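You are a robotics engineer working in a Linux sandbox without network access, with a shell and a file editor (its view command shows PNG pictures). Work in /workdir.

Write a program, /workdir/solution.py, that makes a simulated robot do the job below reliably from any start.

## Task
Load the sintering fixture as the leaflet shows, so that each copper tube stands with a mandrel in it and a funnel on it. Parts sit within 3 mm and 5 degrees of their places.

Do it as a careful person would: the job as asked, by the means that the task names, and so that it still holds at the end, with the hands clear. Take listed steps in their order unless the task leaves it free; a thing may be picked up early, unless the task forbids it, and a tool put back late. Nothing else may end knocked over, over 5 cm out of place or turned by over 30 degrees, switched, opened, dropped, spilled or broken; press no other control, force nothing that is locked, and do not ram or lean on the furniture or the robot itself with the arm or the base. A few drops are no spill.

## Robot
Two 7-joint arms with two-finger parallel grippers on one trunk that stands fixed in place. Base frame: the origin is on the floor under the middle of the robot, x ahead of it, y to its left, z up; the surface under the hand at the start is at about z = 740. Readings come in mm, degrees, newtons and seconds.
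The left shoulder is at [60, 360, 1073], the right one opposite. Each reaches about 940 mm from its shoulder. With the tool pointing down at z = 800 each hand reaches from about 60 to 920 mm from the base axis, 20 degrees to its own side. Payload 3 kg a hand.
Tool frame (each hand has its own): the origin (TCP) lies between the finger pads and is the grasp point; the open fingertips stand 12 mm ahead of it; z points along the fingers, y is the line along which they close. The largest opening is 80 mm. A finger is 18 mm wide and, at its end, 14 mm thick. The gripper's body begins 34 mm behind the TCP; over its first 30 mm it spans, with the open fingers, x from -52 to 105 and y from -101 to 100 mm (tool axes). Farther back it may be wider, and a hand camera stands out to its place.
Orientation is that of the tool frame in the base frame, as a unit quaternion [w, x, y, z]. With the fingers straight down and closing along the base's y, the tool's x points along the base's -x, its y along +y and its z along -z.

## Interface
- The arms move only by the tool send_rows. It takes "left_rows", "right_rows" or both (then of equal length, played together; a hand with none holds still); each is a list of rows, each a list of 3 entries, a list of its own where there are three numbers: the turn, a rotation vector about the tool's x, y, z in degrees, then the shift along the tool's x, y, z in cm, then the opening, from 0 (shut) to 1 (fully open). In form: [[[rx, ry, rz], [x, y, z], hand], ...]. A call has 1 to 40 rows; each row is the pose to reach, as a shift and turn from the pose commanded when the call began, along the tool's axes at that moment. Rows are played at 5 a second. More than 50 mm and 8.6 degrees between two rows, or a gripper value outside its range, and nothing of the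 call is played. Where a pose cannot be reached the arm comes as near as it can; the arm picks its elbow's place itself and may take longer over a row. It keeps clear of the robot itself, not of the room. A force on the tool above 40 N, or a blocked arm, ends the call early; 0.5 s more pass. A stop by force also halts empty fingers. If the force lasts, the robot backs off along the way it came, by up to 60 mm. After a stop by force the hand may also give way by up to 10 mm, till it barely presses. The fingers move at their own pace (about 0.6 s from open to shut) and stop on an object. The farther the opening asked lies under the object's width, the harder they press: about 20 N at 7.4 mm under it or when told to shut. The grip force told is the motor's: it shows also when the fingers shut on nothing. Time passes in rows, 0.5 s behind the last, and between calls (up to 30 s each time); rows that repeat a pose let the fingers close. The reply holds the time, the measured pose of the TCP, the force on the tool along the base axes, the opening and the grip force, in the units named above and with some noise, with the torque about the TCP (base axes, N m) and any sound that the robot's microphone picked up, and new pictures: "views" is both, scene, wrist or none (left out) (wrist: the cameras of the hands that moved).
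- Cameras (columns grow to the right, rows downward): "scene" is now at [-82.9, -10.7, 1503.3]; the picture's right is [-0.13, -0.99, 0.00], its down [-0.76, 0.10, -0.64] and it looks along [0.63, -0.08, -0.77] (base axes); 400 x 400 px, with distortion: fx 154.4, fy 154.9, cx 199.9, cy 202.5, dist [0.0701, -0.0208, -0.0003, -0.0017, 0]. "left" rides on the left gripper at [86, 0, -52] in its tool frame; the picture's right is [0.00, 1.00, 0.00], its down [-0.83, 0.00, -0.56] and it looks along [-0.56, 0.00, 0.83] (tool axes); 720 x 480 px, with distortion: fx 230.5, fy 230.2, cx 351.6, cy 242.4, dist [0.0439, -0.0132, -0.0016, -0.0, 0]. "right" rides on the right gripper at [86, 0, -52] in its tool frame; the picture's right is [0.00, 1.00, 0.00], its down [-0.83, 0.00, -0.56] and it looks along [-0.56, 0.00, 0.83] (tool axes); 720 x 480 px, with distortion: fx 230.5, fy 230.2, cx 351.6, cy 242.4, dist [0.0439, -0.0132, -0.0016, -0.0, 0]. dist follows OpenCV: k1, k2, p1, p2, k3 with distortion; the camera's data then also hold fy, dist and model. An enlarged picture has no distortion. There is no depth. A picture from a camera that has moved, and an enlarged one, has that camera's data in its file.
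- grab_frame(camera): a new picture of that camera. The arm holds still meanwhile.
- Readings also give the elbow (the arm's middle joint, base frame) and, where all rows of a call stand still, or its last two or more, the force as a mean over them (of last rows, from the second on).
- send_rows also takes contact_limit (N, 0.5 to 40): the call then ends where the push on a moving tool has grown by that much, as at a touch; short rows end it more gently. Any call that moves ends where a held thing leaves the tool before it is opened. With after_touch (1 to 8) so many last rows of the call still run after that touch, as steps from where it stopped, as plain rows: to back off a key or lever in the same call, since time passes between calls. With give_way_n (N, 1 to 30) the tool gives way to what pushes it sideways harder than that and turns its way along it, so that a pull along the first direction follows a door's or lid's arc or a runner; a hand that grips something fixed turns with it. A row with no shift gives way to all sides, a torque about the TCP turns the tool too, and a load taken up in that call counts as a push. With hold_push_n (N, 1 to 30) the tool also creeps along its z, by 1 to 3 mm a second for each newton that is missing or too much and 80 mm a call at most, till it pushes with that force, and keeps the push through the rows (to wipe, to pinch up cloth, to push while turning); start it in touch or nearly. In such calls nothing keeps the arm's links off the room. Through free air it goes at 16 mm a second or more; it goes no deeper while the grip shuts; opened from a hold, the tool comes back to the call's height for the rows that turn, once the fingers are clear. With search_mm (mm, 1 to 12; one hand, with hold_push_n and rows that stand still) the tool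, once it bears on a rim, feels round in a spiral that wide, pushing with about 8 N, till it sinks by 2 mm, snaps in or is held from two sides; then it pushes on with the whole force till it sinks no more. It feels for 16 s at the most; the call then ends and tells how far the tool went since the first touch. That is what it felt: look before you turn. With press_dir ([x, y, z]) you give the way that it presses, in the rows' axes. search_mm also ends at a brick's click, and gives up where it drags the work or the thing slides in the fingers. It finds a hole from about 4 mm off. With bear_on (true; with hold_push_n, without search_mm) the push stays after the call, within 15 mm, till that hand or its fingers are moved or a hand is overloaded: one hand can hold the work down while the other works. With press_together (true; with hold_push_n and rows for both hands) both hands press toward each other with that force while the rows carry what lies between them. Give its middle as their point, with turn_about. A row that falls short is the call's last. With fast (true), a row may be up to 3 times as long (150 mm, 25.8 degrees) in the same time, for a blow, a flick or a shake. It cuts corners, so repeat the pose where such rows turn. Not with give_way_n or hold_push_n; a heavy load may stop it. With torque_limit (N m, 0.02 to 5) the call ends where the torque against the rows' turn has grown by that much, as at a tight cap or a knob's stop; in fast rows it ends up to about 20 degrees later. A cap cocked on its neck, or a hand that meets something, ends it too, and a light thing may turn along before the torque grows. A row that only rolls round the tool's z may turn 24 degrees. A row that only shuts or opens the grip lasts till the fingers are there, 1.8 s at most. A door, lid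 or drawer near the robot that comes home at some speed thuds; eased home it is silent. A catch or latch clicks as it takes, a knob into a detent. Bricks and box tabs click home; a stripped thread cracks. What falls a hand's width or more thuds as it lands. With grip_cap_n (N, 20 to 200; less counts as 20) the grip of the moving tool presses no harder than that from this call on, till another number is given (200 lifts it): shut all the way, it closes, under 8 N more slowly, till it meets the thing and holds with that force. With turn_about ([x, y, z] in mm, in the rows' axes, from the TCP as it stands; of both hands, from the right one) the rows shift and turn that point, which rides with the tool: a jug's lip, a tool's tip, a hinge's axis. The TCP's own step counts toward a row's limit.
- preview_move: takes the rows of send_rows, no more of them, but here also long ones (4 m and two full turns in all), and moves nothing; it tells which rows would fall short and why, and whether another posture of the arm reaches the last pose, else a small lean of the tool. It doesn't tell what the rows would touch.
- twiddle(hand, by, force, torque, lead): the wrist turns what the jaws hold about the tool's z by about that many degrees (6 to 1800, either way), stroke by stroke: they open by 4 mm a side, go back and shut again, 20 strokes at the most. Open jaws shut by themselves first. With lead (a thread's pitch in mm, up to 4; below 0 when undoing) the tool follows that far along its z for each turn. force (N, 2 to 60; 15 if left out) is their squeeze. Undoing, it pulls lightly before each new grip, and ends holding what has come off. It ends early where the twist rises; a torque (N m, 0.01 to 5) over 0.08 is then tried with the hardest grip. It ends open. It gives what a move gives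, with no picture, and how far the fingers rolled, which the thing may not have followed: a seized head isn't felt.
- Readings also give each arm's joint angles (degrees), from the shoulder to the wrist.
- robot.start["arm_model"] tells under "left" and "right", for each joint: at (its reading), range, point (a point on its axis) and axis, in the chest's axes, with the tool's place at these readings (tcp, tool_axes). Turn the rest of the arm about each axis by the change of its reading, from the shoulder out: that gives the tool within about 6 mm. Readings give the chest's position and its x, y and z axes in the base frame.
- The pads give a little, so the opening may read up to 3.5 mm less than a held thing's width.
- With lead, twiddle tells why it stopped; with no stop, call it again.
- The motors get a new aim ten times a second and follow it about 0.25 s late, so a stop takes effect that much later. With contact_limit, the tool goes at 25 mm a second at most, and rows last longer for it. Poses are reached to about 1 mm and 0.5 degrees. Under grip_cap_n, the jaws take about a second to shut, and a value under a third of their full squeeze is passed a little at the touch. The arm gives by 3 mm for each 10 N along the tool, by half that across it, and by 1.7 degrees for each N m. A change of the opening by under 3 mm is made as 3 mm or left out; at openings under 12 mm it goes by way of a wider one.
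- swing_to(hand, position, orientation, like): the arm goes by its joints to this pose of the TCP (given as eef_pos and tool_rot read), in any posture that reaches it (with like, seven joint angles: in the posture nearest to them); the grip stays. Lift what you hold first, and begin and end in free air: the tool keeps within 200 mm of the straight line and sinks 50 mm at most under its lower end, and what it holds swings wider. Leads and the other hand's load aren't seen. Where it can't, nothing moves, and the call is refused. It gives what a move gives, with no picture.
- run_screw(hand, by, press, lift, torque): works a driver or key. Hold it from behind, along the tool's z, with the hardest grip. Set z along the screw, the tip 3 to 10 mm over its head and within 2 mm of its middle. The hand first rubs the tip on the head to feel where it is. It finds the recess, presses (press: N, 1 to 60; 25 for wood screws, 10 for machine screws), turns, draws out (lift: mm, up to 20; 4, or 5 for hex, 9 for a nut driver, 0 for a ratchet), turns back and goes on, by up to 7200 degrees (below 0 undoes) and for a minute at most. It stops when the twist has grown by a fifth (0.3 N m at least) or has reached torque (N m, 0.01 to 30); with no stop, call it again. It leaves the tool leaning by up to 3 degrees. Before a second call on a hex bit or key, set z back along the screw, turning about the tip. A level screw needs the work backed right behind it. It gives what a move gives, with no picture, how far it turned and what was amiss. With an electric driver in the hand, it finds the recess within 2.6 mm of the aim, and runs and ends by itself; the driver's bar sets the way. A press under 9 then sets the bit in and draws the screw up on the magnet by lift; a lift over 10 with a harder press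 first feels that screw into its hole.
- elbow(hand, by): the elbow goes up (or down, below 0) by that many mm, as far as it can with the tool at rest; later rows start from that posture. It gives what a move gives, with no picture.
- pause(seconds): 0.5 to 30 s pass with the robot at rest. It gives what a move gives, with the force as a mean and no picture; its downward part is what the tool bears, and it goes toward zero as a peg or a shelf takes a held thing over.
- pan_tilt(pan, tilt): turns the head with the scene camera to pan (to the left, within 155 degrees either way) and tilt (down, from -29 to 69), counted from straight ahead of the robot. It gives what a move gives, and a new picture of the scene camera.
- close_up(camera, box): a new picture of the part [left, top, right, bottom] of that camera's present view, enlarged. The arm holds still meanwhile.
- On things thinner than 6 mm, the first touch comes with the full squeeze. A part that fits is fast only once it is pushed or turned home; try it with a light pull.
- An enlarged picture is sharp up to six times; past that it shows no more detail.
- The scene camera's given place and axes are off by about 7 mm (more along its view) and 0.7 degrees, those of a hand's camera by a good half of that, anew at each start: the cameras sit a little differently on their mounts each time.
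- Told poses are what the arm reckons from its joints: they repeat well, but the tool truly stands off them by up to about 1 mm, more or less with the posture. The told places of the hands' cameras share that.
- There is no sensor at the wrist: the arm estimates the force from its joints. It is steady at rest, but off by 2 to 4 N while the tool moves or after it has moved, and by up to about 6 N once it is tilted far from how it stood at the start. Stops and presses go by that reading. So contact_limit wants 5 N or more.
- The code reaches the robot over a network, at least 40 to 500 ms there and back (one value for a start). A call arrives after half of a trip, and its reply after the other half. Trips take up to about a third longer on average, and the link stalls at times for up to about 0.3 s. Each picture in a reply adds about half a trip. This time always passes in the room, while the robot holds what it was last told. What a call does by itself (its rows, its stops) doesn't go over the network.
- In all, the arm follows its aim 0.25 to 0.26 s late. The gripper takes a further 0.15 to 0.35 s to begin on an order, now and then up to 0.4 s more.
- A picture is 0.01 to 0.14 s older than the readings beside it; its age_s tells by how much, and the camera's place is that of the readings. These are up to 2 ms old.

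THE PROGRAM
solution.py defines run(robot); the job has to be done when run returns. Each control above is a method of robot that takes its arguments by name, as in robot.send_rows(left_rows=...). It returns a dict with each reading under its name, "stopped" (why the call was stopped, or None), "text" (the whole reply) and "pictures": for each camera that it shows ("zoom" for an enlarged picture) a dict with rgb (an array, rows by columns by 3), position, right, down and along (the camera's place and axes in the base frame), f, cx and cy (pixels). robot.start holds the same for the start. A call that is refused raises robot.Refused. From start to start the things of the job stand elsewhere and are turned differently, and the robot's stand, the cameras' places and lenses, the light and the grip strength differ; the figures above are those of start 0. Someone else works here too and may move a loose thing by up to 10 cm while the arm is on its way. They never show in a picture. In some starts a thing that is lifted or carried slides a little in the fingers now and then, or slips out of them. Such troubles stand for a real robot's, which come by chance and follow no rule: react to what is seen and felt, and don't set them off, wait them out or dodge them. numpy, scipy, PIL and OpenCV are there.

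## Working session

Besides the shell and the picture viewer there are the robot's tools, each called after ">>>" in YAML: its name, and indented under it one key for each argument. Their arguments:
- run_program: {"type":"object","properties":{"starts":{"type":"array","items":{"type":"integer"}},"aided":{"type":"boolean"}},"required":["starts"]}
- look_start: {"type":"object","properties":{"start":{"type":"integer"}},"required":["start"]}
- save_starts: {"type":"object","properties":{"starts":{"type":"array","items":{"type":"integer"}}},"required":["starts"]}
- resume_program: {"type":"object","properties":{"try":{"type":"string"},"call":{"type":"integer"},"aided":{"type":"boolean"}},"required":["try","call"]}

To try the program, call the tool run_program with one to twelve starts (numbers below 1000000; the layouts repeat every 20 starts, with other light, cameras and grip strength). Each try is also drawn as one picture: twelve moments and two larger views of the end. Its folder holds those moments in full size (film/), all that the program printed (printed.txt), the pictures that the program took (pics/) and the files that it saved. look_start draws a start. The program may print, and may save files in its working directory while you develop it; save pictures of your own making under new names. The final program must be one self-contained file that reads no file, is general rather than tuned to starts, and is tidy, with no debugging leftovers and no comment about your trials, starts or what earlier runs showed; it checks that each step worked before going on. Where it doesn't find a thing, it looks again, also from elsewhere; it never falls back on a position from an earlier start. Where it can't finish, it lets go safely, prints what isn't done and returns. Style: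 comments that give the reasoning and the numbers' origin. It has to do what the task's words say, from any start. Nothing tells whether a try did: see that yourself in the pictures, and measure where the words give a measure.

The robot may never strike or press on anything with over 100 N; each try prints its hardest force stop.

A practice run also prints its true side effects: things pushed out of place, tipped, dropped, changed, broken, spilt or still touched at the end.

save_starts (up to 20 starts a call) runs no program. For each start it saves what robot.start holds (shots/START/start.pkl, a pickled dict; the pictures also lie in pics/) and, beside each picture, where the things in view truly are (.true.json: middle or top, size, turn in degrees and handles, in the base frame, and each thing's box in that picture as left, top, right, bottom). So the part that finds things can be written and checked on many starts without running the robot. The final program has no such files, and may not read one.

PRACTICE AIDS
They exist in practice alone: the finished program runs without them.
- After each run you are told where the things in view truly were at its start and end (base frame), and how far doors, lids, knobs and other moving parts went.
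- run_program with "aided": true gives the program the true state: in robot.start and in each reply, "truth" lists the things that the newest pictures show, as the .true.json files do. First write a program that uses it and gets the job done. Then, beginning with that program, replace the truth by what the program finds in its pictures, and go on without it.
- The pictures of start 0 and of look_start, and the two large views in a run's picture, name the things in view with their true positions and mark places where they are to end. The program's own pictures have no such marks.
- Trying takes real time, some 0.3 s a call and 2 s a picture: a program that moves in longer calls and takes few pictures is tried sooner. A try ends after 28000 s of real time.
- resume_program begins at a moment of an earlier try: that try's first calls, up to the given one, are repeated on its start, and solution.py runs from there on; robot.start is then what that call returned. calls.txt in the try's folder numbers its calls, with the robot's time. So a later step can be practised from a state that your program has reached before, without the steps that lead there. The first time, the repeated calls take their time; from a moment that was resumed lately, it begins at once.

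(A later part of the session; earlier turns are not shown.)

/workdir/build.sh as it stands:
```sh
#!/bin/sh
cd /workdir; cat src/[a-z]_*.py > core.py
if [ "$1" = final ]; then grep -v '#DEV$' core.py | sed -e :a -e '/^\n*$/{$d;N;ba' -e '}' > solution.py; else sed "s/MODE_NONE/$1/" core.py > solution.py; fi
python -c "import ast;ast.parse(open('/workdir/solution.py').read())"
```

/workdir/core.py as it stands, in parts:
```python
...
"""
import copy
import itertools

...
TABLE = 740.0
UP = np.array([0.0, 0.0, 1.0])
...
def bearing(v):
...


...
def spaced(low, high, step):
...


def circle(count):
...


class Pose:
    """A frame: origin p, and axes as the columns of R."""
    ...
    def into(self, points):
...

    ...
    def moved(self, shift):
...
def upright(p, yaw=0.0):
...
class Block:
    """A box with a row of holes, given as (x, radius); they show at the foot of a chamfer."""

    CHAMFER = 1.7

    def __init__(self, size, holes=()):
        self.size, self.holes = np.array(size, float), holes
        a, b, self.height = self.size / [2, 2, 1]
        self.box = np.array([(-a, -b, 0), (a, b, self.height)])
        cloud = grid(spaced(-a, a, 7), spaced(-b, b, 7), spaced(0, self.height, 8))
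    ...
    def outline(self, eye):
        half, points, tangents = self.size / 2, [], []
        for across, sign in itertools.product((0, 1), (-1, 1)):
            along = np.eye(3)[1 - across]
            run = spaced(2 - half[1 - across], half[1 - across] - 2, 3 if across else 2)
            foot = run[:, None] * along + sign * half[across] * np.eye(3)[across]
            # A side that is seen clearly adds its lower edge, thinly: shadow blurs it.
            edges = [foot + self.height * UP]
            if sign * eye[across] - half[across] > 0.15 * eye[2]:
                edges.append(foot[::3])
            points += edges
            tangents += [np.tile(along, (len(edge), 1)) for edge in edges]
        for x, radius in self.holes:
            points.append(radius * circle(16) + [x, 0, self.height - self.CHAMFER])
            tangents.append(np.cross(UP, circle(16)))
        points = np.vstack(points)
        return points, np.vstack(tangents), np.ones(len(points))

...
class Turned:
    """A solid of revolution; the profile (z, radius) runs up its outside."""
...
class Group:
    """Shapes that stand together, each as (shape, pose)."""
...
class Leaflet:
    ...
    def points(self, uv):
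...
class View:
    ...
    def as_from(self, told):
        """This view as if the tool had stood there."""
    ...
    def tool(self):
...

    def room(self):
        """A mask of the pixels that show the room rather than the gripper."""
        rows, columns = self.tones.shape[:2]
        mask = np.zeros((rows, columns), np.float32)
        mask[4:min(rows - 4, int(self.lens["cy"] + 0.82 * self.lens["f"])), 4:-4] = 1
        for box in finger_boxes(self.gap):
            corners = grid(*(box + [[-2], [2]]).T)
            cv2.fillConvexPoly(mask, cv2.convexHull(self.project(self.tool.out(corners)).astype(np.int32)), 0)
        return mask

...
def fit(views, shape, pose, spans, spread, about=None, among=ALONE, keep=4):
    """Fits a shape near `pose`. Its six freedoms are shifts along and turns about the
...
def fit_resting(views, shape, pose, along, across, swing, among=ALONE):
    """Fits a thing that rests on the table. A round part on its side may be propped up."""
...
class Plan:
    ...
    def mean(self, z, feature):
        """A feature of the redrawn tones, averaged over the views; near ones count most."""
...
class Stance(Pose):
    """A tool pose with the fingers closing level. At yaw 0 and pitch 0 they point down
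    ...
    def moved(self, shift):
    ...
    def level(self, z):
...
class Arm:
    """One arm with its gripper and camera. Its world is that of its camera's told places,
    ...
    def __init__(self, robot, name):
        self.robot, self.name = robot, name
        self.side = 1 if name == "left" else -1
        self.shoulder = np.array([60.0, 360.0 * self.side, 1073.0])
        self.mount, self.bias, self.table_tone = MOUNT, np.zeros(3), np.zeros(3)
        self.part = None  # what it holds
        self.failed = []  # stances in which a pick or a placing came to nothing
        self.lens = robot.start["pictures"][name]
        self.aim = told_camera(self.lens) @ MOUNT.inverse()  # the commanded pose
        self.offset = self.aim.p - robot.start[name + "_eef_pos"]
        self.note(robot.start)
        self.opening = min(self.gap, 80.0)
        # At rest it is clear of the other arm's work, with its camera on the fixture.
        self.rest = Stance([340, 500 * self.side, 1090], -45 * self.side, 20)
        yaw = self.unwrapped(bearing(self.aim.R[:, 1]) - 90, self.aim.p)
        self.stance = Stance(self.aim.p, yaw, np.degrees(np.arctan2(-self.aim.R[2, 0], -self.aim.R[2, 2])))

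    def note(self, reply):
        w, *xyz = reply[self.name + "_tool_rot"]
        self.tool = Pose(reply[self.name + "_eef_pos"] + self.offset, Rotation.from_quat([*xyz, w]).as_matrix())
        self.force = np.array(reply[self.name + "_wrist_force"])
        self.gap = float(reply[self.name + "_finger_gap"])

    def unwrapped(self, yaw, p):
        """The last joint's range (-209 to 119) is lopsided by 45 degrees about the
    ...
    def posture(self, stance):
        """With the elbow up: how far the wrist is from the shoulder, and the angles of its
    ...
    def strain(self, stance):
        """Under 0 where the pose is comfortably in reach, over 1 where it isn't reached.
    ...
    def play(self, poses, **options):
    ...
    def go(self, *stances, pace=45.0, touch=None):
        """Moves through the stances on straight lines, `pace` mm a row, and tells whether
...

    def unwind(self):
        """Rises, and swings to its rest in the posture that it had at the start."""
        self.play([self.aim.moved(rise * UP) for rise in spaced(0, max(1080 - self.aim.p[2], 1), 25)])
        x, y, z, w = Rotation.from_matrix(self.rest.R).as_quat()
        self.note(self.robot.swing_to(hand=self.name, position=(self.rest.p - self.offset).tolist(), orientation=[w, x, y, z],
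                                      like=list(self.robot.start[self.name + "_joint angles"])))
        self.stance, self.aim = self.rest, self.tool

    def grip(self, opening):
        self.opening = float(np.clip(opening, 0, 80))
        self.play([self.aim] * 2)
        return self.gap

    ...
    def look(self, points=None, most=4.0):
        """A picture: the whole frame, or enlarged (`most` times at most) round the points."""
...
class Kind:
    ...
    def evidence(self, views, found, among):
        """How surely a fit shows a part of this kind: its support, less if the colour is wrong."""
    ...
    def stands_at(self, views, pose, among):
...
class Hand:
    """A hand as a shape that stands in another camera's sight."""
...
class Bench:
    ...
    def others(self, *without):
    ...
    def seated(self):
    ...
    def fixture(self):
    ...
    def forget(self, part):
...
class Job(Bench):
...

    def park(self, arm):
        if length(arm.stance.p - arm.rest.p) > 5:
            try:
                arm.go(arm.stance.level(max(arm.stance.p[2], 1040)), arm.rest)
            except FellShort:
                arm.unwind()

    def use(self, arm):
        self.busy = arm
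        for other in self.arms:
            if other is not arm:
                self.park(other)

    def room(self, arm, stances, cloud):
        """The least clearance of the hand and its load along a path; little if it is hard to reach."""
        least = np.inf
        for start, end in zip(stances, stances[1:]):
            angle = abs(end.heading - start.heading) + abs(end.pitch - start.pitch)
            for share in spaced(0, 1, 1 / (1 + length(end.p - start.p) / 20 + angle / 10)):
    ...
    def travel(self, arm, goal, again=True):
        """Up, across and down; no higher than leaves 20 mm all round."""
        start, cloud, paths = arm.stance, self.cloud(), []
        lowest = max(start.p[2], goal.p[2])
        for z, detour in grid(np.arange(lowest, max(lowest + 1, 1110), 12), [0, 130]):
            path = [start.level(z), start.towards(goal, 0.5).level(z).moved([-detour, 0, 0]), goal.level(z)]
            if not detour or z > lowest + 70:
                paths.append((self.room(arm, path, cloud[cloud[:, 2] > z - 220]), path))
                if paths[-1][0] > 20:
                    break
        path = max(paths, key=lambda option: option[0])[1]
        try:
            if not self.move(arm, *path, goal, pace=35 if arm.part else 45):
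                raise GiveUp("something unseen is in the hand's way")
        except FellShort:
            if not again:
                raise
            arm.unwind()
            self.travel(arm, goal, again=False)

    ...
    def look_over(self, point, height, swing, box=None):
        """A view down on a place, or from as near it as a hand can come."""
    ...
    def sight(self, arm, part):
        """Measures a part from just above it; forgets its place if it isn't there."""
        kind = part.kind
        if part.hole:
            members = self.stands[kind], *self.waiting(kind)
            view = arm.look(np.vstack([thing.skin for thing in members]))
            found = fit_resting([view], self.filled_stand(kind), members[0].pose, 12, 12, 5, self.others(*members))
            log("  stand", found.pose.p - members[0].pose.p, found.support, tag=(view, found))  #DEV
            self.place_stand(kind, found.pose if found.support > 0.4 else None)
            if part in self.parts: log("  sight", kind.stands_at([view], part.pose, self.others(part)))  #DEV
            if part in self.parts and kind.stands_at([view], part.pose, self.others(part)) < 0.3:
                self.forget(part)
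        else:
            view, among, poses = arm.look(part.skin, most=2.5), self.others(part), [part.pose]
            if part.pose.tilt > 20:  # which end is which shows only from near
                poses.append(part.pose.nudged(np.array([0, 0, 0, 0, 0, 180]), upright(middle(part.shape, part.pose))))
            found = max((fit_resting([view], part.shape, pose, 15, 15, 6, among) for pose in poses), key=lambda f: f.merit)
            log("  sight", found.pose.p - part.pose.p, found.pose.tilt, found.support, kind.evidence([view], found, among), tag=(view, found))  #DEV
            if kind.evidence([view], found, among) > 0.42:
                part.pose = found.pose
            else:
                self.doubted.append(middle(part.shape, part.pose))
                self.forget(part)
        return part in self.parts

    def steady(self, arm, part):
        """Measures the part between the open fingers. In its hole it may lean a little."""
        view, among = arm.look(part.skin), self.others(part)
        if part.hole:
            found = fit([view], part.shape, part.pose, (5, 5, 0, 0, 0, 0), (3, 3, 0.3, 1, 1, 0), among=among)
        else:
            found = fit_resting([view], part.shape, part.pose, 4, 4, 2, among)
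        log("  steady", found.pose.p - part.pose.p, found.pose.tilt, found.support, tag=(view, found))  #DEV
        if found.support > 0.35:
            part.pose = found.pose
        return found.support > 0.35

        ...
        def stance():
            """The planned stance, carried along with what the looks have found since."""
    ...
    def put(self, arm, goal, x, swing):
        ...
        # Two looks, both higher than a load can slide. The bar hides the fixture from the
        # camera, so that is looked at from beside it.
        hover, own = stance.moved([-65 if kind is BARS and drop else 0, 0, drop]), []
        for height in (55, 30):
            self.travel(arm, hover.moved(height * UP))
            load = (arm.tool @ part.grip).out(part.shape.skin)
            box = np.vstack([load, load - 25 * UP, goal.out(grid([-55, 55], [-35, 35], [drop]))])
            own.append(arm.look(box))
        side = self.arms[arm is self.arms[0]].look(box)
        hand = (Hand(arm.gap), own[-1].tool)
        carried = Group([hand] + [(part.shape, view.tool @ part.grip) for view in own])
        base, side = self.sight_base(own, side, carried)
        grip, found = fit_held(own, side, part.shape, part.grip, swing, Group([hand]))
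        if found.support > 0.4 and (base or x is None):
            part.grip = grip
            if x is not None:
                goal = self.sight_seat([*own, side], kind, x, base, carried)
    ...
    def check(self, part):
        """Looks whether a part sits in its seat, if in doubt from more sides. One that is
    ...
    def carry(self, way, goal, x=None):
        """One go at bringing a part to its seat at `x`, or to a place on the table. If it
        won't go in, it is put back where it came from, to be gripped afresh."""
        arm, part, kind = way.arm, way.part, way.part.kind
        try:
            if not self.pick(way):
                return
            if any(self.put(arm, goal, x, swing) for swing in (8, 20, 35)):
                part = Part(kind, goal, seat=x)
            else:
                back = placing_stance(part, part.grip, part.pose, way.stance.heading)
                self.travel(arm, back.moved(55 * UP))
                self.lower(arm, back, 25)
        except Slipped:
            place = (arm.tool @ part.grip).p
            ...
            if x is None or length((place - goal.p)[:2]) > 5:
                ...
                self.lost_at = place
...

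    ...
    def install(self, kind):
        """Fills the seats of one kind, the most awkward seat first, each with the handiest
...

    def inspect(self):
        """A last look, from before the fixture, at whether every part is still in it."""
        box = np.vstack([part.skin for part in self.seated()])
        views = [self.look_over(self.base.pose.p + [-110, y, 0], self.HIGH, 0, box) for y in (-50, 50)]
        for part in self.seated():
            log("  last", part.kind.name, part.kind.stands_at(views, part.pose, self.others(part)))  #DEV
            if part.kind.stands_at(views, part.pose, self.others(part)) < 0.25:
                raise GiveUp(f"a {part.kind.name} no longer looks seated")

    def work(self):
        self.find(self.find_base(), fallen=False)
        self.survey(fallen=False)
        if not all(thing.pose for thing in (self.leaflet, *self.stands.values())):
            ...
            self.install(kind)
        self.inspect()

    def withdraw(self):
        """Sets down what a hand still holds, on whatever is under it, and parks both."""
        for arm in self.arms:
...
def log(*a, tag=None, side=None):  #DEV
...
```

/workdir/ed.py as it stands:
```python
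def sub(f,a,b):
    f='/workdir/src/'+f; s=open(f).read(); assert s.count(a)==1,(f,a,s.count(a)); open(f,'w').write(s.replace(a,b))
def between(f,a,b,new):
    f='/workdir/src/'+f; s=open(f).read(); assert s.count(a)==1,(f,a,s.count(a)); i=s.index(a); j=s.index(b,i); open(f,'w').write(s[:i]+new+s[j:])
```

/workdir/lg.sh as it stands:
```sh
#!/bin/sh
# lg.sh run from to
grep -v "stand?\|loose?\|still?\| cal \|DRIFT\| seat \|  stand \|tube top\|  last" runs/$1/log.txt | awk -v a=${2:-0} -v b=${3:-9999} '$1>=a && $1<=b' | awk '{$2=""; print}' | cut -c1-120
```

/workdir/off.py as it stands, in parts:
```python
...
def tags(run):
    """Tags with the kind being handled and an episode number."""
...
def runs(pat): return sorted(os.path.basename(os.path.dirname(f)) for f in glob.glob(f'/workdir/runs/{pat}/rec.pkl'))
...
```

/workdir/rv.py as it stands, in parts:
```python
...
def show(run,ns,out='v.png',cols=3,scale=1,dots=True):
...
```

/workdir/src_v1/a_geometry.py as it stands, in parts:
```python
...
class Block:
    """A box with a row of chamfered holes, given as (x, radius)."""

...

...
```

View /workdir/v.png

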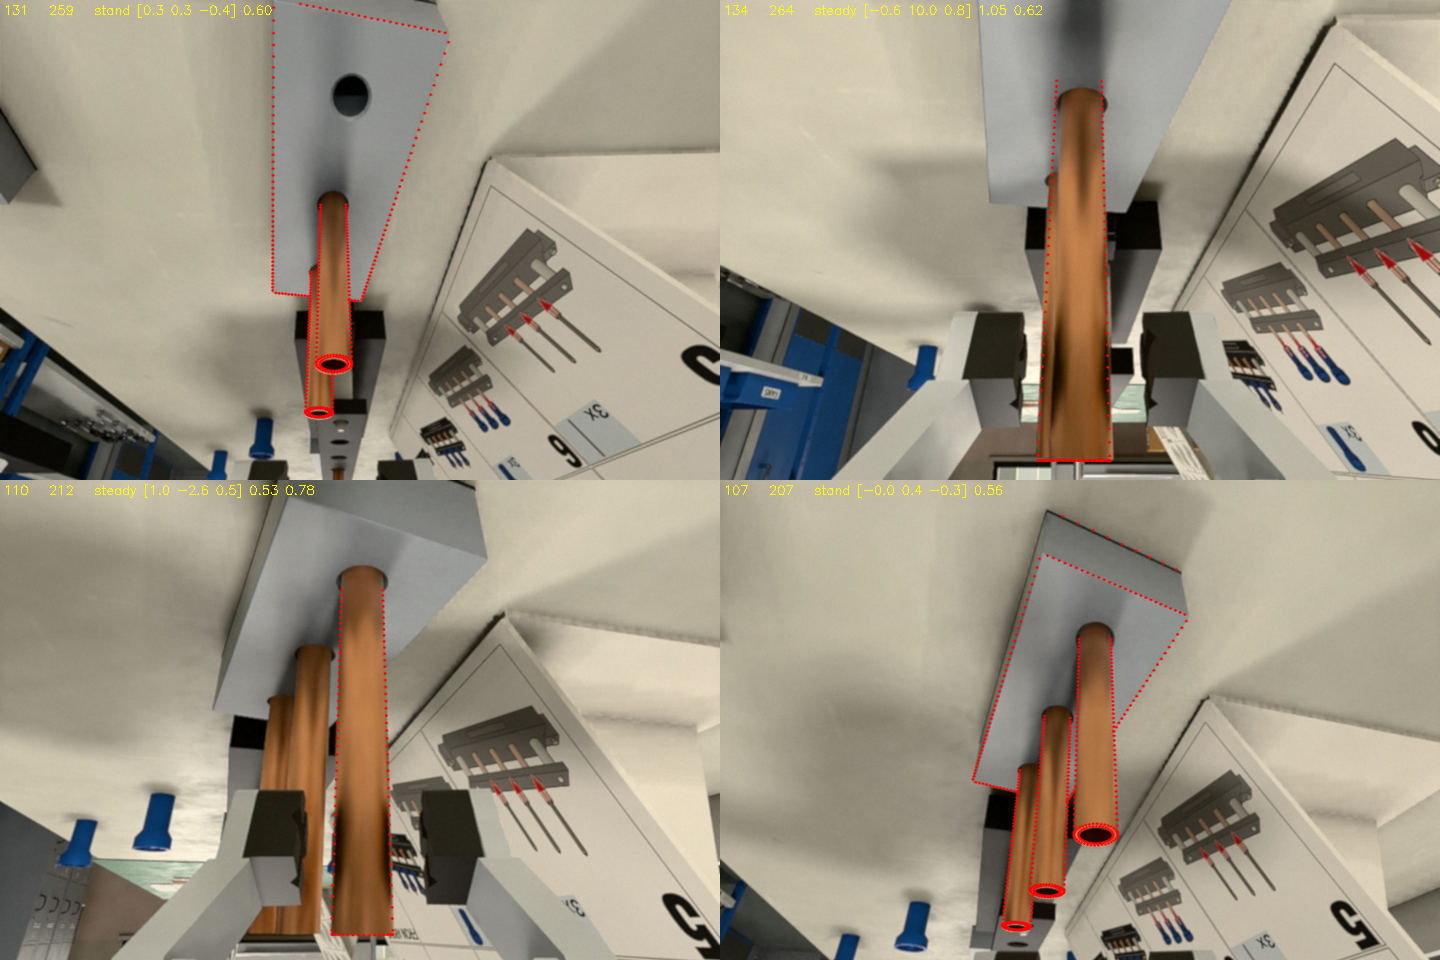

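```bash
cd /workdir && python - <<'E'
from ed import *
sub('a_geometry.py','''    """A box with a row of holes, given as (x, radius); they show at the foot of a chamfer."""''','''    """A box with a row of chamfered holes, given as (x, radius)."""''')
sub('a_geometry.py','''        for x, radius in self.holes:
            points.append(radius * circle(16) + [x, 0, self.height - self.CHAMFER])
            tangents.append(np.cross(UP, circle(16)))
''','''        # Either rim of a chamfer can be the bolder one, by the light, so both are drawn.
        for x, radius in self.holes:
            out = circle(16)
            foot = radius * out + [x, 0, self.height - self.CHAMFER]
            facing = ((eye - foot) * (UP - out)).sum(1) > 0
            points += [foot + self.CHAMFER * (out + UP), foot[facing]]
            tangents += [np.cross(UP, out), np.cross(UP, out[facing])]
''')
sub('d_arm.py','''        # At rest it is clear of the other arm's work, with its camera on the fixture.
        self.rest = Stance([340, 500 * self.side, 1090], -45 * self.side, 20)
''','''        # At rest it is clear of the other arm's work, with its camera on the fixture.
        self.rest = Stance([340, 500 * self.side, 1090], -55 * self.side, 30)
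        self.ready = Stance([610, 320 * self.side, 1070], 0)
''')
sub('d_arm.py','''        self.gap = float(reply[self.name + "_finger_gap"])
''','''        self.gap = float(reply[self.name + "_finger_gap"])
        self.wound = abs(reply[self.name + "_joint angles"][0]) > 90  # its shoulder has turned over
''')
between('d_arm.py','    def unwind(self):','    def grip(self','''    def swing(self, stance):
        """Rises, and goes by its joints to a stance, in the posture that it had at the start.
        That undoes a wound-up joint, and passes the upright upper arm, where a straight
        move may turn the shoulder over."""
        self.play([self.aim.moved(rise * UP) for rise in spaced(0, max(self.ready.p[2] - self.aim.p[2], 1), 25)])
        x, y, z, w = Rotation.from_matrix(stance.R).as_quat()
        self.note(self.robot.swing_to(hand=self.name, position=(stance.p - self.offset).tolist(), orientation=[w, x, y, z],
                                      like=list(self.robot.start[self.name + "_joint angles"])))
        self.stance, self.aim = stance, self.tool
        log("  swing", self.name, self.tool.p - stance.p)  #DEV

''')
between('f_job.py','    def park(self, arm):','    def room(self','''    def park(self, arm):
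        """The fingers open wide, out of the camera's sight."""
        if arm.stance is not arm.rest:
            with contextlib.suppress(FellShort):
                arm.go(arm.stance.level(max(arm.stance.p[2], 1040)), arm.ready)
            arm.opening = 80
            arm.swing(arm.rest)

    def use(self, arm):
        self.busy = arm
        self.park(self.other(arm))
        if arm.stance is arm.rest:
            arm.swing(arm.ready)

    def other(self, arm):
        return self.arms[arm is self.arms[0]]

''')
sub('a_geometry.py','import copy\n','import contextlib\nimport copy\n')
sub('f_job.py','''        start, cloud, paths = arm.stance, self.cloud(), []
''','''        if arm.wound or not again:
            arm.swing(arm.ready)
        start, cloud, paths = arm.stance, self.cloud(), []
''')
sub('f_job.py','''            arm.unwind()
            self.travel(arm, goal, again=False)''','''            self.travel(arm, goal, again=False)''')
sub('f_job.py','side = self.arms[arm is self.arms[0]].look(box)','side = self.other(arm).look(box)')
sub('f_job.py','''            if part in self.parts: log("  sight", kind.stands_at([view], part.pose, self.others(part)))  #DEV
            if part in self.parts and kind.stands_at([view], part.pose, self.others(part)) < 0.3:
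                self.forget(part)
''','''            if part in self.parts:  # in its hole it may lean a little
                found = fit([view], part.shape, part.pose, (0, 0, 0, 1.5, 1.5, 0), (0.4, 0.4, 0.3, 1, 1, 0), among=self.others(part))
                log("  sight", found.pose.out(kind.hold * UP) - part.pose.out(kind.hold * UP), kind.evidence([view], found, self.others(part)), tag=(view, found))  #DEV
                part.pose = found.pose
                if kind.evidence([view], found, self.others(part)) < 0.3:
                    self.forget(part)
''')
between('f_job.py','    def steady(self','        log("  steady"','''    def steady(self, arm, part):
        """Measures the part between the open fingers. From here only its width tells how
        far off a rod in its hole is, and badly; that is kept from the look from above."""
        view, among = arm.look(part.skin), self.others(part)
        if part.hole:
            found = fit([view], part.shape, part.pose, (0, 3, 0, 0, 0, 0), (0, 2, 0, 1, 0, 0),
                        upright(part.pose.p, arm.stance.heading), among)
        else:
            found = fit_resting([view], part.shape, part.pose, 4, 4, 2, among)
''')
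sub('f_job.py','for swing in (8, 20, 35)):','for swing in (8, 20, 35, 35)):')
between('f_job.py','    def inspect(self):','    def work(self','''    def inspect(self):
        """A last look at the funnels. They ride on everything else, so they would show it
        if anything had been knocked since it was checked."""
        funnels = [part for part in self.seated() if part.kind is FUNNELS]
        self.busy.opening = 80
        view = self.look_over(self.base.pose.p - [110, 0, 0], self.HIGH + 20, 0, np.vstack([part.skin for part in funnels]))
        for part in funnels:
            log("  last", FUNNELS.stands_at([view], part.pose, self.others(part)))  #DEV
            if FUNNELS.stands_at([view], part.pose, self.others(part)) < 0.4:
                self.check(part)

''')
sub('f_job.py','''        self.inspect()

    def withdraw''','''        self.inspect()
        self.install(FUNNELS)

    def withdraw''')
E
sh build.sh && grep -n "unwind" solution.py; python -c "
from core import *
a=Arm.__new__(Arm); a.side=1; a.shoulder=np.array([60,360,1073.]); s=Stance([610,320,1070],0); print(a.posture(s),a.strain(s))"
```

```text
(506.36383917111016, 5.789101464827624e-16, 61.542705285752135, 4.159642293712644) -1.0617082114300853
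```

>>> run_program:
  starts: [21,25,27,28,30]

```text
start 21: the program ran to its end; ended at 767 s after 344 calls; force stops 0; side effects: none; picture: runs/018_start21/film.png
truly, at the start (base frame, mm): ceramic post middle [535.0, 264.0, 792.0], turned -100.0 degrees; ceramic post middle [528.0, 221.0, 792.0], turned -100.0 degrees; guide bar middle [550.0, -40.0, 746.0], turned -142.0 degrees; swaged tube middle [746.0, 355.0, 801.0], turned -107.0 degrees; swaged tube middle [733.0, 313.0, 801.0], turned -107.0 degrees; swaged tube middle [721.0, 271.0, 801.0], turned -107.0 degrees; steel mandrel middle [791.0, -180.0, 813.0], turned -89.0 degrees; steel mandrel middle [791.0, -224.0, 813.0], turned -89.0 degrees; steel mandrel middle [792.0, -268.0, 813.0], turned -89.0 degrees; powder funnel middle [512.0, -199.0, 765.0], turned 125.0 degrees; powder funnel middle [773.0, -379.0, 765.0], turned -161.0 degrees; powder funnel middle [582.0, -190.0, 765.0], turned -128.0 degrees; post stand middle [532.0, 243.0, 755.0], turned -100.0 degrees; tube stand middle [733.0, 313.0, 755.0], turned -107.0 degrees; mandrel stand middle [791.0, -224.0, 755.0], turned -89.0 degrees
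truly, at the end (base frame, mm): ceramic post middle [710.0, -45.0, 791.0], turned -70.0 degrees; ceramic post middle [710.0, 145.0, 791.0], turned -40.0 degrees; guide bar middle [710.0, 50.0, 819.0], turned -90.0 degrees; swaged tube middle [710.0, 50.0, 803.0], turned -105.0 degrees; swaged tube middle [710.0, 2.0, 803.0], turned -165.0 degrees; swaged tube middle [710.0, 98.0, 803.0], turned -122.0 degrees; steel mandrel middle [710.0, 51.0, 823.0], turned -104.0 degrees; steel mandrel middle [709.0, 3.0, 823.0], turned -89.0 degrees; steel mandrel middle [710.0, 98.0, 823.0], turned -92.0 degrees; powder funnel middle [710.0, 2.0, 850.0], turned 124.0 degrees; powder funnel middle [710.0, 50.0, 850.0], turned -176.0 degrees; powder funnel middle [710.0, 98.0, 850.0], turned -142.0 degrees
The fixture is loaded.

start 25: the program ran to its end; ended at 539 s after 292 calls; force stops 0; side effects: none; picture: runs/018_start25/film.png
truly, at the start (base frame, mm): ceramic post middle [528.0, 102.0, 792.0], turned -91.0 degrees; ceramic post middle [527.0, 58.0, 792.0], turned -91.0 degrees; guide bar middle [559.0, -152.0, 746.0], turned -126.0 degrees; swaged tube middle [724.0, 247.0, 801.0], turned -119.0 degrees; swaged tube middle [703.0, 209.0, 801.0], turned -119.0 degrees; swaged tube middle [681.0, 170.0, 801.0], turned -119.0 degrees; steel mandrel middle [617.0, -289.0, 813.0], turned -90.0 degrees; steel mandrel middle [616.0, -333.0, 813.0], turned -90.0 degrees; steel mandrel middle [616.0, -377.0, 813.0], turned -90.0 degrees; powder funnel middle [538.0, -8.0, 765.0], turned -122.0 degrees; powder funnel middle [535.0, -389.0, 765.0], turned 92.0 degrees; powder funnel middle [768.0, -407.0, 765.0], turned 23.0 degrees; mandrel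 stand middle [616.0, -333.0, 755.0], turned -90.0 degrees; post stand middle [527.0, 80.0, 755.0], turned -91.0 degrees; tube stand middle [703.0, 209.0, 755.0], turned -119.0 degrees
truly, at the end (base frame, mm): ceramic post middle [710.0, -5.0, 791.0], turned -121.0 degrees; ceramic post middle [710.0, -195.0, 791.0], turned -122.0 degrees; guide bar middle [710.0, -100.0, 819.0], turned -90.0 degrees; swaged tube middle [710.0, -100.0, 803.0], turned -59.0 degrees; swaged tube middle [710.0, -52.0, 803.0], turned -89.0 degrees; swaged tube middle [710.0, -148.0, 803.0], turned -45.0 degrees; steel mandrel middle [709.0, -52.0, 823.0], turned -106.0 degrees; steel mandrel middle [709.0, -147.0, 823.0], turned -106.0 degrees; steel mandrel middle [709.0, -100.0, 823.0], turned -76.0 degrees; powder funnel middle [710.0, -99.0, 850.0], turned -122.0 degrees; powder funnel middle [711.0, -51.0, 850.0], turned -163.0 degrees; powder funnel middle [711.0, -148.0, 850.0], turned 68.0 degrees
The fixture is loaded.

start 27: the program ran to its end; ended at 677 s after 306 calls; force stops 0; side effects: none; picture: runs/018_start27/film.png
truly, at the start (base frame, mm): ceramic post middle [579.0, 335.0, 792.0], turned -74.0 degrees; ceramic post middle [591.0, 292.0, 792.0], turned -74.0 degrees; guide bar middle [576.0, 43.0, 746.0], turned -124.0 degrees; swaged tube middle [711.0, 356.0, 801.0], turned -78.0 degrees; swaged tube middle [720.0, 312.0, 801.0], turned -78.0 degrees; swaged tube middle [729.0, 269.0, 801.0], turned -78.0 degrees; steel mandrel middle [681.0, -140.0, 813.0], turned -78.0 degrees; steel mandrel middle [690.0, -184.0, 813.0], turned -78.0 degrees; steel mandrel middle [699.0, -227.0, 813.0], turned -78.0 degrees; powder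 funnel middle [495.0, -167.0, 765.0], turned -157.0 degrees; powder funnel middle [702.0, -397.0, 765.0], turned 129.0 degrees; powder funnel middle [836.0, -250.0, 765.0], turned 55.0 degrees; mandrel stand middle [690.0, -183.0, 755.0], turned -78.0 degrees; post stand middle [585.0, 313.0, 755.0], turned -74.0 degrees; tube stand middle [720.0, 312.0, 755.0], turned -78.0 degrees; sintering leaflet middle [940.0, 157.0, 873.0], turned -87.0 degrees
truly, at the end (base frame, mm): ceramic post middle [710.0, 145.0, 791.0], turned -91.0 degrees; ceramic post middle [710.0, -45.0, 791.0], turned 180.0 degrees; guide bar middle [709.0, 50.0, 819.0], turned -90.0 degrees; swaged tube middle [710.0, 50.0, 803.0], turned -77.0 degrees; swaged tube middle [710.0, 98.0, 803.0], turned -64.0 degrees; swaged tube middle [710.0, 2.0, 803.0], turned -65.0 degrees; steel mandrel middle [709.0, 97.0, 823.0], turned -95.0 degrees; steel mandrel middle [709.0, 50.0, 823.0], turned -139.0 degrees; steel mandrel middle [709.0, 2.0, 823.0], turned -65.0 degrees; powder funnel middle [709.0, 2.0, 850.0], turned -156.0 degrees; powder funnel middle [709.0, 98.0, 850.0], turned 83.0 degrees; powder funnel middle [709.0, 50.0, 850.0], turned 100.0 degrees
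The fixture is loaded.

start 28: the program ran to its end; ended at 546 s after 302 calls; force stops 0; side effects: none; picture: runs/018_start28/film.png
truly, at the start (base frame, mm): ceramic post middle [539.0, 167.0, 792.0], turned -60.0 degrees; ceramic post middle [561.0, 129.0, 792.0], turned -60.0 degrees; guide bar middle [430.0, -112.0, 746.0], turned 97.0 degrees; swaged tube middle [680.0, 205.0, 801.0], turned -77.0 degrees; swaged tube middle [690.0, 162.0, 801.0], turned -77.0 degrees; swaged tube middle [699.0, 120.0, 801.0], turned -77.0 degrees; steel mandrel middle [597.0, -298.0, 813.0], turned -61.0 degrees; steel mandrel middle [618.0, -337.0, 813.0], turned -61.0 degrees; steel mandrel middle [639.0, -376.0, 813.0], turned -61.0 degrees; powder funnel middle [735.0, -152.0, 765.0], turned 136.0 degrees; powder funnel middle [497.0, 2.0, 765.0], turned -74.0 degrees; powder funnel middle [431.0, -501.0, 765.0], turned 81.0 degrees; tube stand middle [690.0, 162.0, 755.0], turned -77.0 degrees; post stand middle [550.0, 148.0, 755.0], turned -60.0 degrees; mandrel stand middle [618.0, -337.0, 755.0], turned -61.0 degrees; sintering leaflet middle [901.0, -94.0, 873.0], turned -92.0 degrees
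truly, at the end (base frame, mm): ceramic post middle [610.0, -195.0, 791.0], turned -119.0 degrees; ceramic post middle [610.0, -5.0, 791.0], turned -58.0 degrees; guide bar middle [610.0, -100.0, 819.0], turned 90.0 degrees; swaged tube middle [610.0, -100.0, 803.0], turned -76.0 degrees; swaged tube middle [610.0, -52.0, 803.0], turned -92.0 degrees; swaged tube middle [610.0, -148.0, 803.0], turned -90.0 degrees; steel mandrel middle [610.0, -53.0, 823.0], turned -29.0 degrees; steel mandrel middle [610.0, -101.0, 823.0], turned -32.0 degrees; steel mandrel middle [610.0, -149.0, 823.0], turned -31.0 degrees; powder funnel middle [610.0, -148.0, 850.0], turned 135.0 degrees; powder funnel middle [611.0, -101.0, 850.0], turned -29.0 degrees; powder funnel middle [610.0, -52.0, 850.0], turned 156.0 degrees
The fixture is loaded.

start 30: the program ran to its end; ended at 644 s after 342 calls; force stops 0; side effects: none; picture: runs/018_start30/film.png
truly, at the start (base frame, mm): ceramic post middle [443.0, 333.0, 792.0], turned -79.0 degrees; ceramic post middle [452.0, 290.0, 792.0], turned -79.0 degrees; guide bar middle [500.0, -207.0, 746.0], turned -103.0 degrees; swaged tube middle [557.0, 334.0, 801.0], turned -106.0 degrees; swaged tube middle [545.0, 292.0, 801.0], turned -106.0 degrees; swaged tube middle [533.0, 250.0, 801.0], turned -106.0 degrees; steel mandrel middle [603.0, -175.0, 813.0], turned -64.0 degrees; steel mandrel middle [623.0, -215.0, 813.0], turned -64.0 degrees; steel mandrel middle [642.0, -254.0, 813.0], turned -64.0 degrees; powder funnel middle [462.0, -45.0, 765.0], turned 176.0 degrees; powder funnel middle [404.0, -335.0, 765.0], turned 2.0 degrees; powder funnel middle [347.0, -69.0, 765.0], turned -171.0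 degrees; post stand middle [447.0, 311.0, 755.0], turned -79.0 degrees; tube stand middle [545.0, 292.0, 755.0], turned -106.0 degrees; mandrel stand middle [623.0, -215.0, 755.0], turned -64.0 degrees; sintering leaflet middle [798.0, 132.0, 873.0], turned -109.0 degrees
truly, at the end (base frame, mm): ceramic post middle [560.0, 145.0, 791.0], turned -108.0 degrees; ceramic post middle [560.0, -45.0, 791.0], turned -80.0 degrees; guide bar middle [560.0, 50.0, 819.0], turned -90.0 degrees; swaged tube middle [560.0, 50.0, 803.0], turned -165.0 degrees; swaged tube middle [560.0, 2.0, 803.0], turned -117.0 degrees; swaged tube middle [560.0, 98.0, 803.0], turned -89.0 degrees; steel mandrel middle [560.0, 2.0, 823.0], turned -49.0 degrees; steel mandrel middle [560.0, 49.0, 823.0], turned -20.0 degrees; steel mandrel middle [560.0, 99.0, 823.0], turned -20.0 degrees; powder funnel middle [560.0, 3.0, 850.0], turned -138.0 degrees; powder funnel middle [560.0, 98.0, 850.0], turned -74.0 degrees; powder funnel middle [560.0, 50.0, 850.0], turned -167.0 degrees; post stand middle [447.0, 311.0, 755.0], turned -79.0 degrees; tube stand middle [545.0, 292.0, 755.0], turned -106.0 degrees
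The fixture is loaded.
```

```bash
cd /workdir && cat > an.py <<'E'
"""Noteworthy log lines of runs."""
import sys,glob,re,numpy as np
for f in sorted(glob.glob(f'/workdir/runs/{sys.argv[1]}*/log.txt')):
    L=open(f).read().split('\n')[:-1]; print('==',f.split('/')[-2], L[-1].split()[:2]); kind=''; lows={}; prev=''; picked=False
    for l in L:
        w=l[10:].split(); v=[np.array(m.split(),float) for m in re.findall(r'\[([-\d. ]+)\]',l)]; bad=False
        if w[0]=='pick': kind=w[1]; picked=True; bad=float(l.split('[')[0].split()[-1])>4.5
        if w[0] in('SLIPPED','DRIFT','STOP','shift','DROP'): bad=True
        if w[0] in('found','stand') and picked and not l[10:].startswith('  '): bad=True
        if w[0]=='hand':
            bad=w[1]=='SLID'; lows.setdefault('hand',[]).append(max(float(x) for x in re.findall(r'\] (\d\.\d\d)',l))); lows.setdefault('side',[]).append(v[-1][-1]/100)
        if w[0]=='down': bad=not -2<float(w[1])<2.5
        if w[0]=='check': bad=prev=='check'
        if w[0]=='put': bad=prev in('down','hand','put','tube')
        if w[0]=='swing': bad=np.linalg.norm(v[0])>3
        if w[0] in('sight','steady','check','last'): lows.setdefault(w[0],[]).append(float(w[-1]))
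        if w[0] in('sight','steady'): bad=np.linalg.norm(v[0])>(4 if w[0]=='sight' else 2.5) or float(w[-1])<.45
        if w[0]=='seat': lows.setdefault('seat',[]).append(float(w[-1]))
        if bad: print(' ',kind[:4],l[:4],l[10:125].strip())
        if w[0] not in('swing','DRIFT'): prev=w[0]
    print('  min',' '.join(f'{k} {min(x):.2f}' for k,x in lows.items()))
E
python an.py 018
```

```text
== 018_start21 ['344', '766']
  post  67  down 14.41 [0.2 -0.1 14.4] [-0.2 -0.3 -0.3]
  post  68  put 95.00 0.68 0.00 -12.02
  tube 134  steady [-0.1 0.2 0.0] 0.38 0.33
  tube 143  steady [-0.2 0.3 0.0] 0.26 0.35
  tube 162  steady [0.1 0.2 0.0] 0.44 0.34
  tube 171  steady [0.0 0.0 0.0] 0.43 0.36
  tube 190  steady [0.0 -0.0 0.0] 0.39 0.39
  min sight 0.53 steady 0.33 seat 0.56 hand 0.62 side 0.34 check 0.66 last 0.71
== 018_start25 ['292', '538']
  post  72  steady [-0.3 0.3 0.0] 0.16 0.44
  tube 134  steady [-0.1 0.0 0.0] 0.07 0.39
  tube 153  steady [-0.0 0.0 0.0] 0.05 0.38
  min sight 0.69 steady 0.38 seat 0.58 hand 0.63 side 0.39 check 0.68 last 0.68
== 018_start27 ['306', '677']
  post  72  check [0.9 0.0 -1.0] 0.06 0.52 0.52
  post  93  check [-0.3 -0.2 0.1] 0.29 0.50 0.50
  tube 119  steady [-0.1 -0.1 0.0] 0.36 0.36
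  tube 138  steady [-0.1 -0.1 0.0] 0.35 0.42
  tube 157  steady [0.0 -0.8 0.0] 1.02 0.35
  funn 267  sight [-0.8 4.8 0.0] 0.00 0.71 0.71
  min sight 0.51 steady 0.35 seat 0.55 hand 0.57 side 0.36 check 0.50 last 0.71
== 018_start28 ['302', '546']
  tube 112  sight [0.9 -0.8 -0.2] 0.43
  tube 115  steady [0.2 0.4 0.0] 1.27 0.36
  tube 135  steady [-0.1 -0.1 0.0] 0.31 0.27
  tube 144  steady [0.1 0.2 0.0] 0.30 0.38
  tube 163  steady [-0.0 -0.1 0.0] 0.40 0.36
  min sight 0.43 steady 0.27 seat 0.53 hand 0.56 side 0.42 check 0.55 last 0.77
== 018_start30 ['342', '644']
  tube 153  steady [0.1 0.3 0.0] 0.23 0.29
  tube 162  steady [0.1 -0.2 0.0] 0.21 0.35
  tube 164  STOP left [546.3 291.6 888.3] stopped in row 5 (left hand): the held thing left the tool; the commanded pose is now
  tube 164  SLIPPED [546.3 291.6 888.3] [0.0 0.1 45.5] 0.00 []
  tube 172  stand tube 1.07 [545.6 291.6 740.0] 1
  tube 179  steady [-0.2 0.7 0.0] 0.94 0.30
  min sight 0.73 steady 0.29 seat 0.60 hand 0.63 side 0.50 check 0.66 last 0.74
```

```bash
cd /workdir && python -c "
import rv
rv.show('018_start28',[132,135],cols=2,scale=1.3,out='v2.png')
rv.show('018_start30',[150,153],cols=2,scale=1.3)
import cv2,numpy as np
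cv2.imwrite('v.png',np.vstack([cv2.imread('v2.png'),cv2.imread('v.png')]))"; sh lg.sh 018_start21 55 80; grep "  hand" runs/018_start28/log.txt | cut -c1-110
```

```text
55  sight [-0.1 0.0 0.3] 0.75
58  steady [0.1 0.1 0.0] 0.09 0.69
59  grip 17.30 [-11.2 -0.0 56.5] [1.6 -0.3 1.9]
60  put 95.00 0.62 -30.00 -11.93
65  hand [0.2 -0.4 0.0] 0.67 [0.2 -0.4 0.0] 0.67 [66.7 66.7 73.1]
67  down 14.41 [0.2 -0.1 14.4] [-0.2 -0.3 -0.3]
68  put 95.00 0.68 0.00 -12.02
73  hand [0.1 0.2 -0.1] 0.63 [0.1 0.2 -0.1] 0.63 [60.8 61.1 76.7]
75  down 0.67 [0.4 0.4 0.7] [-0.3 -0.6 1.9]
78  check [-0.3 0.6 2.1] 0.23 0.74 0.74
78  pick post right 1.66 [535.5 265.4 809.8] 60.00 12.00 32
 60   111   hand  [0.4 0.2 0.1] 0.71 [0.4 0.2 0.1] 0.71 [70.0 76.5 47.6]
 79   138   hand  [0.5 0.1 0.0] 0.66 [0.5 0.1 0.0] 0.66 [64.1 70.8 48.7]
103   180   hand  [-0.3 -0.3 0.3] 0.55 [-1.3 -0.3 0.3] 0.57 [53.3 52.1 62.6]
123   213   hand  [0.2 -0.0 0.8] 0.60 [0.0 0.0 1.0] 0.61 [59.8 62.1 53.9]
151   259   hand  [-0.2 0.4 0.8] 0.58 [-0.3 0.4 0.8] 0.58 [53.9 55.7 79.1]
170   291   hand  [0.9 0.0 0.6] 0.56 [0.8 0.0 0.7] 0.56 [53.3 58.2 57.2]
194   341   hand  [0.5 0.3 -0.1] 0.72 [0.5 0.3 -0.2] 0.72 [73.5 71.7 68.5]
214   378   hand  [0.0 0.1 -0.0] 0.71 [0.1 0.1 -0.1] 0.71 [72.2 73.5 60.5]
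234   414   hand  [0.1 0.1 0.2] 0.69 [0.1 0.1 0.2] 0.69 [69.7 69.5 63.5]
254   454   hand  [-0.0 0.3 -0.0] 0.83 [-0.0 0.3 -0.0] 0.83 [85.7 84.7 56.4]
273   488   hand  [-0.3 0.4 -0.0] 0.77 [-0.3 0.4 -0.0] 0.77 [80.4 78.9 47.8]
292   521   hand  [-0.0 0.2 -0.1] 0.78 [-0.0 0.2 -0.1] 0.78 [81.6 80.6 41.8]
```

View /workdir/v.png

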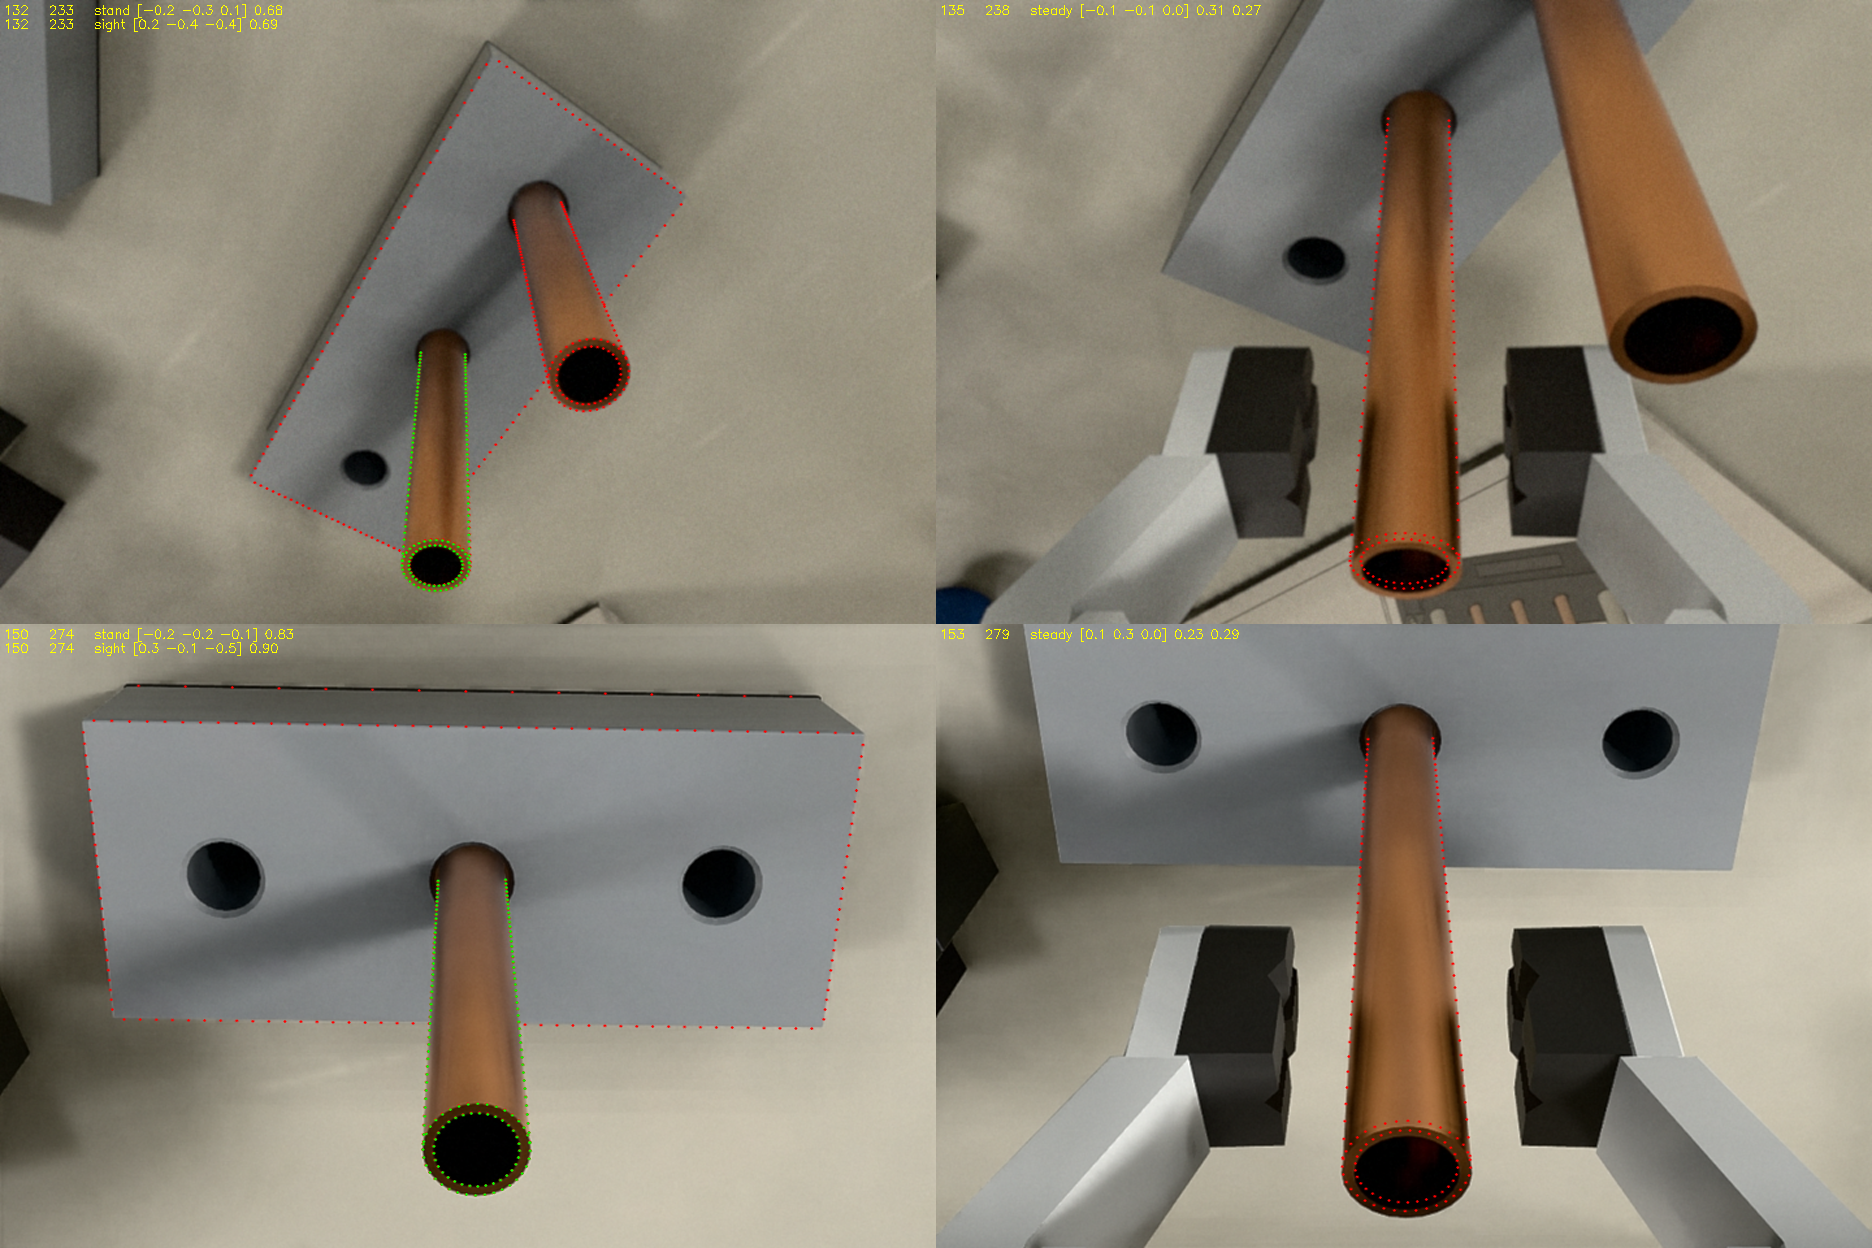

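```bash
cd /workdir && cat > t21.py <<'E'
from off import *
import core
def hand_views(run,t):
    a=view(run,t); b=view(run,dict(t,n=t['n']-2)); s=view(run,t['side']).as_from(Pose(*t['side']['told']))
    return [b,a],s
if __name__=='__main__':
  for kind,shapes in ((TUBES,{L:Turned([(0,4.2),(8,6),(L,6)],mouth=4.8) for L in (109,110,111,112,113)}),(MANDRELS,{L:Turned([(0,1.9),(4,3.5),(L-4,3.5),(L,1.9)]) for L in (133,134,135,136,137)})):
    R=[];Z=[]
    for run in runs('018*'):
        for t in tags(run):
            if t['what']=='hand' and t['kind'] is kind:
                own,s=hand_views(run,t); V=[w.as_from(own[-1].told) for w in own]+[s]; among=Group([(Hand(t['gap']),own[-1].tool)])
                F=[fit(V,sh,t['P'].moved((kind.shape.height-L)/2*UP),(0,)*6,(1,1,1.5,.5,.7,.3),upright(own[-1].tool.p),among) for L,sh in shapes.items()]
                R.append([f.support for f in F]); Z.append([f.pose.p[2]-t['P'].p[2] for f in F])
    print(kind.name,list(shapes),np.mean(R,0),np.bincount(np.argmax(R,1)),np.mean(Z,0))
  # steady views: free z
  for kind in (TUBES,MANDRELS,POSTS):
    Z=[]
    for run in runs('018*'):
        T=tags(run)
        for t,u in zip(T,T[1:]):
            if u['what']=='steady' and t['what']=='sight' and t['kind'] is kind:
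                V=[view(run,t),view(run,u)]; P=t['P']; st=Pose([*P.p[:2],TABLE+kind.holes[0].p[2]])
                f=fit(V,kind.shape,st,(0,0,2,0,0,0),(1,1,2,.3,.3,0),upright(st.out(kind.hold*UP),bearing(V[0].tool.R[:,1])-90),Group([(Block((300,300,30)),Pose([*P.p[:2],TABLE]))]))
                Z.append([*upright(st.p,bearing(V[0].tool.R[:,1])-90).into(f.pose.p),f.support])
    print(kind.name,np.mean(Z,0),np.std(Z,0))
E
python t21.py
```

```text
tube [109, 110, 111, 112, 113] [0.66 0.65 0.64 0.61 0.57] [14  1] [ 0.87 -0.04 -1.04 -1.97 -2.75]
mandrel [133, 134, 135, 136, 137] [0.65 0.68 0.69 0.68 0.66] [ 0  0 13  2] [ 1.45  0.75 -0.05 -0.91 -1.79]
tube [-0.28 -0.03  0.54  0.66] [0.68 0.16 0.31 0.09]
mandrel [-0.27  0.06  0.62  0.76] [0.29 0.16 0.26 0.07]
post [-0.09 -0.02  0.68  0.71] [0.11 0.07 0.28 0.06]
```

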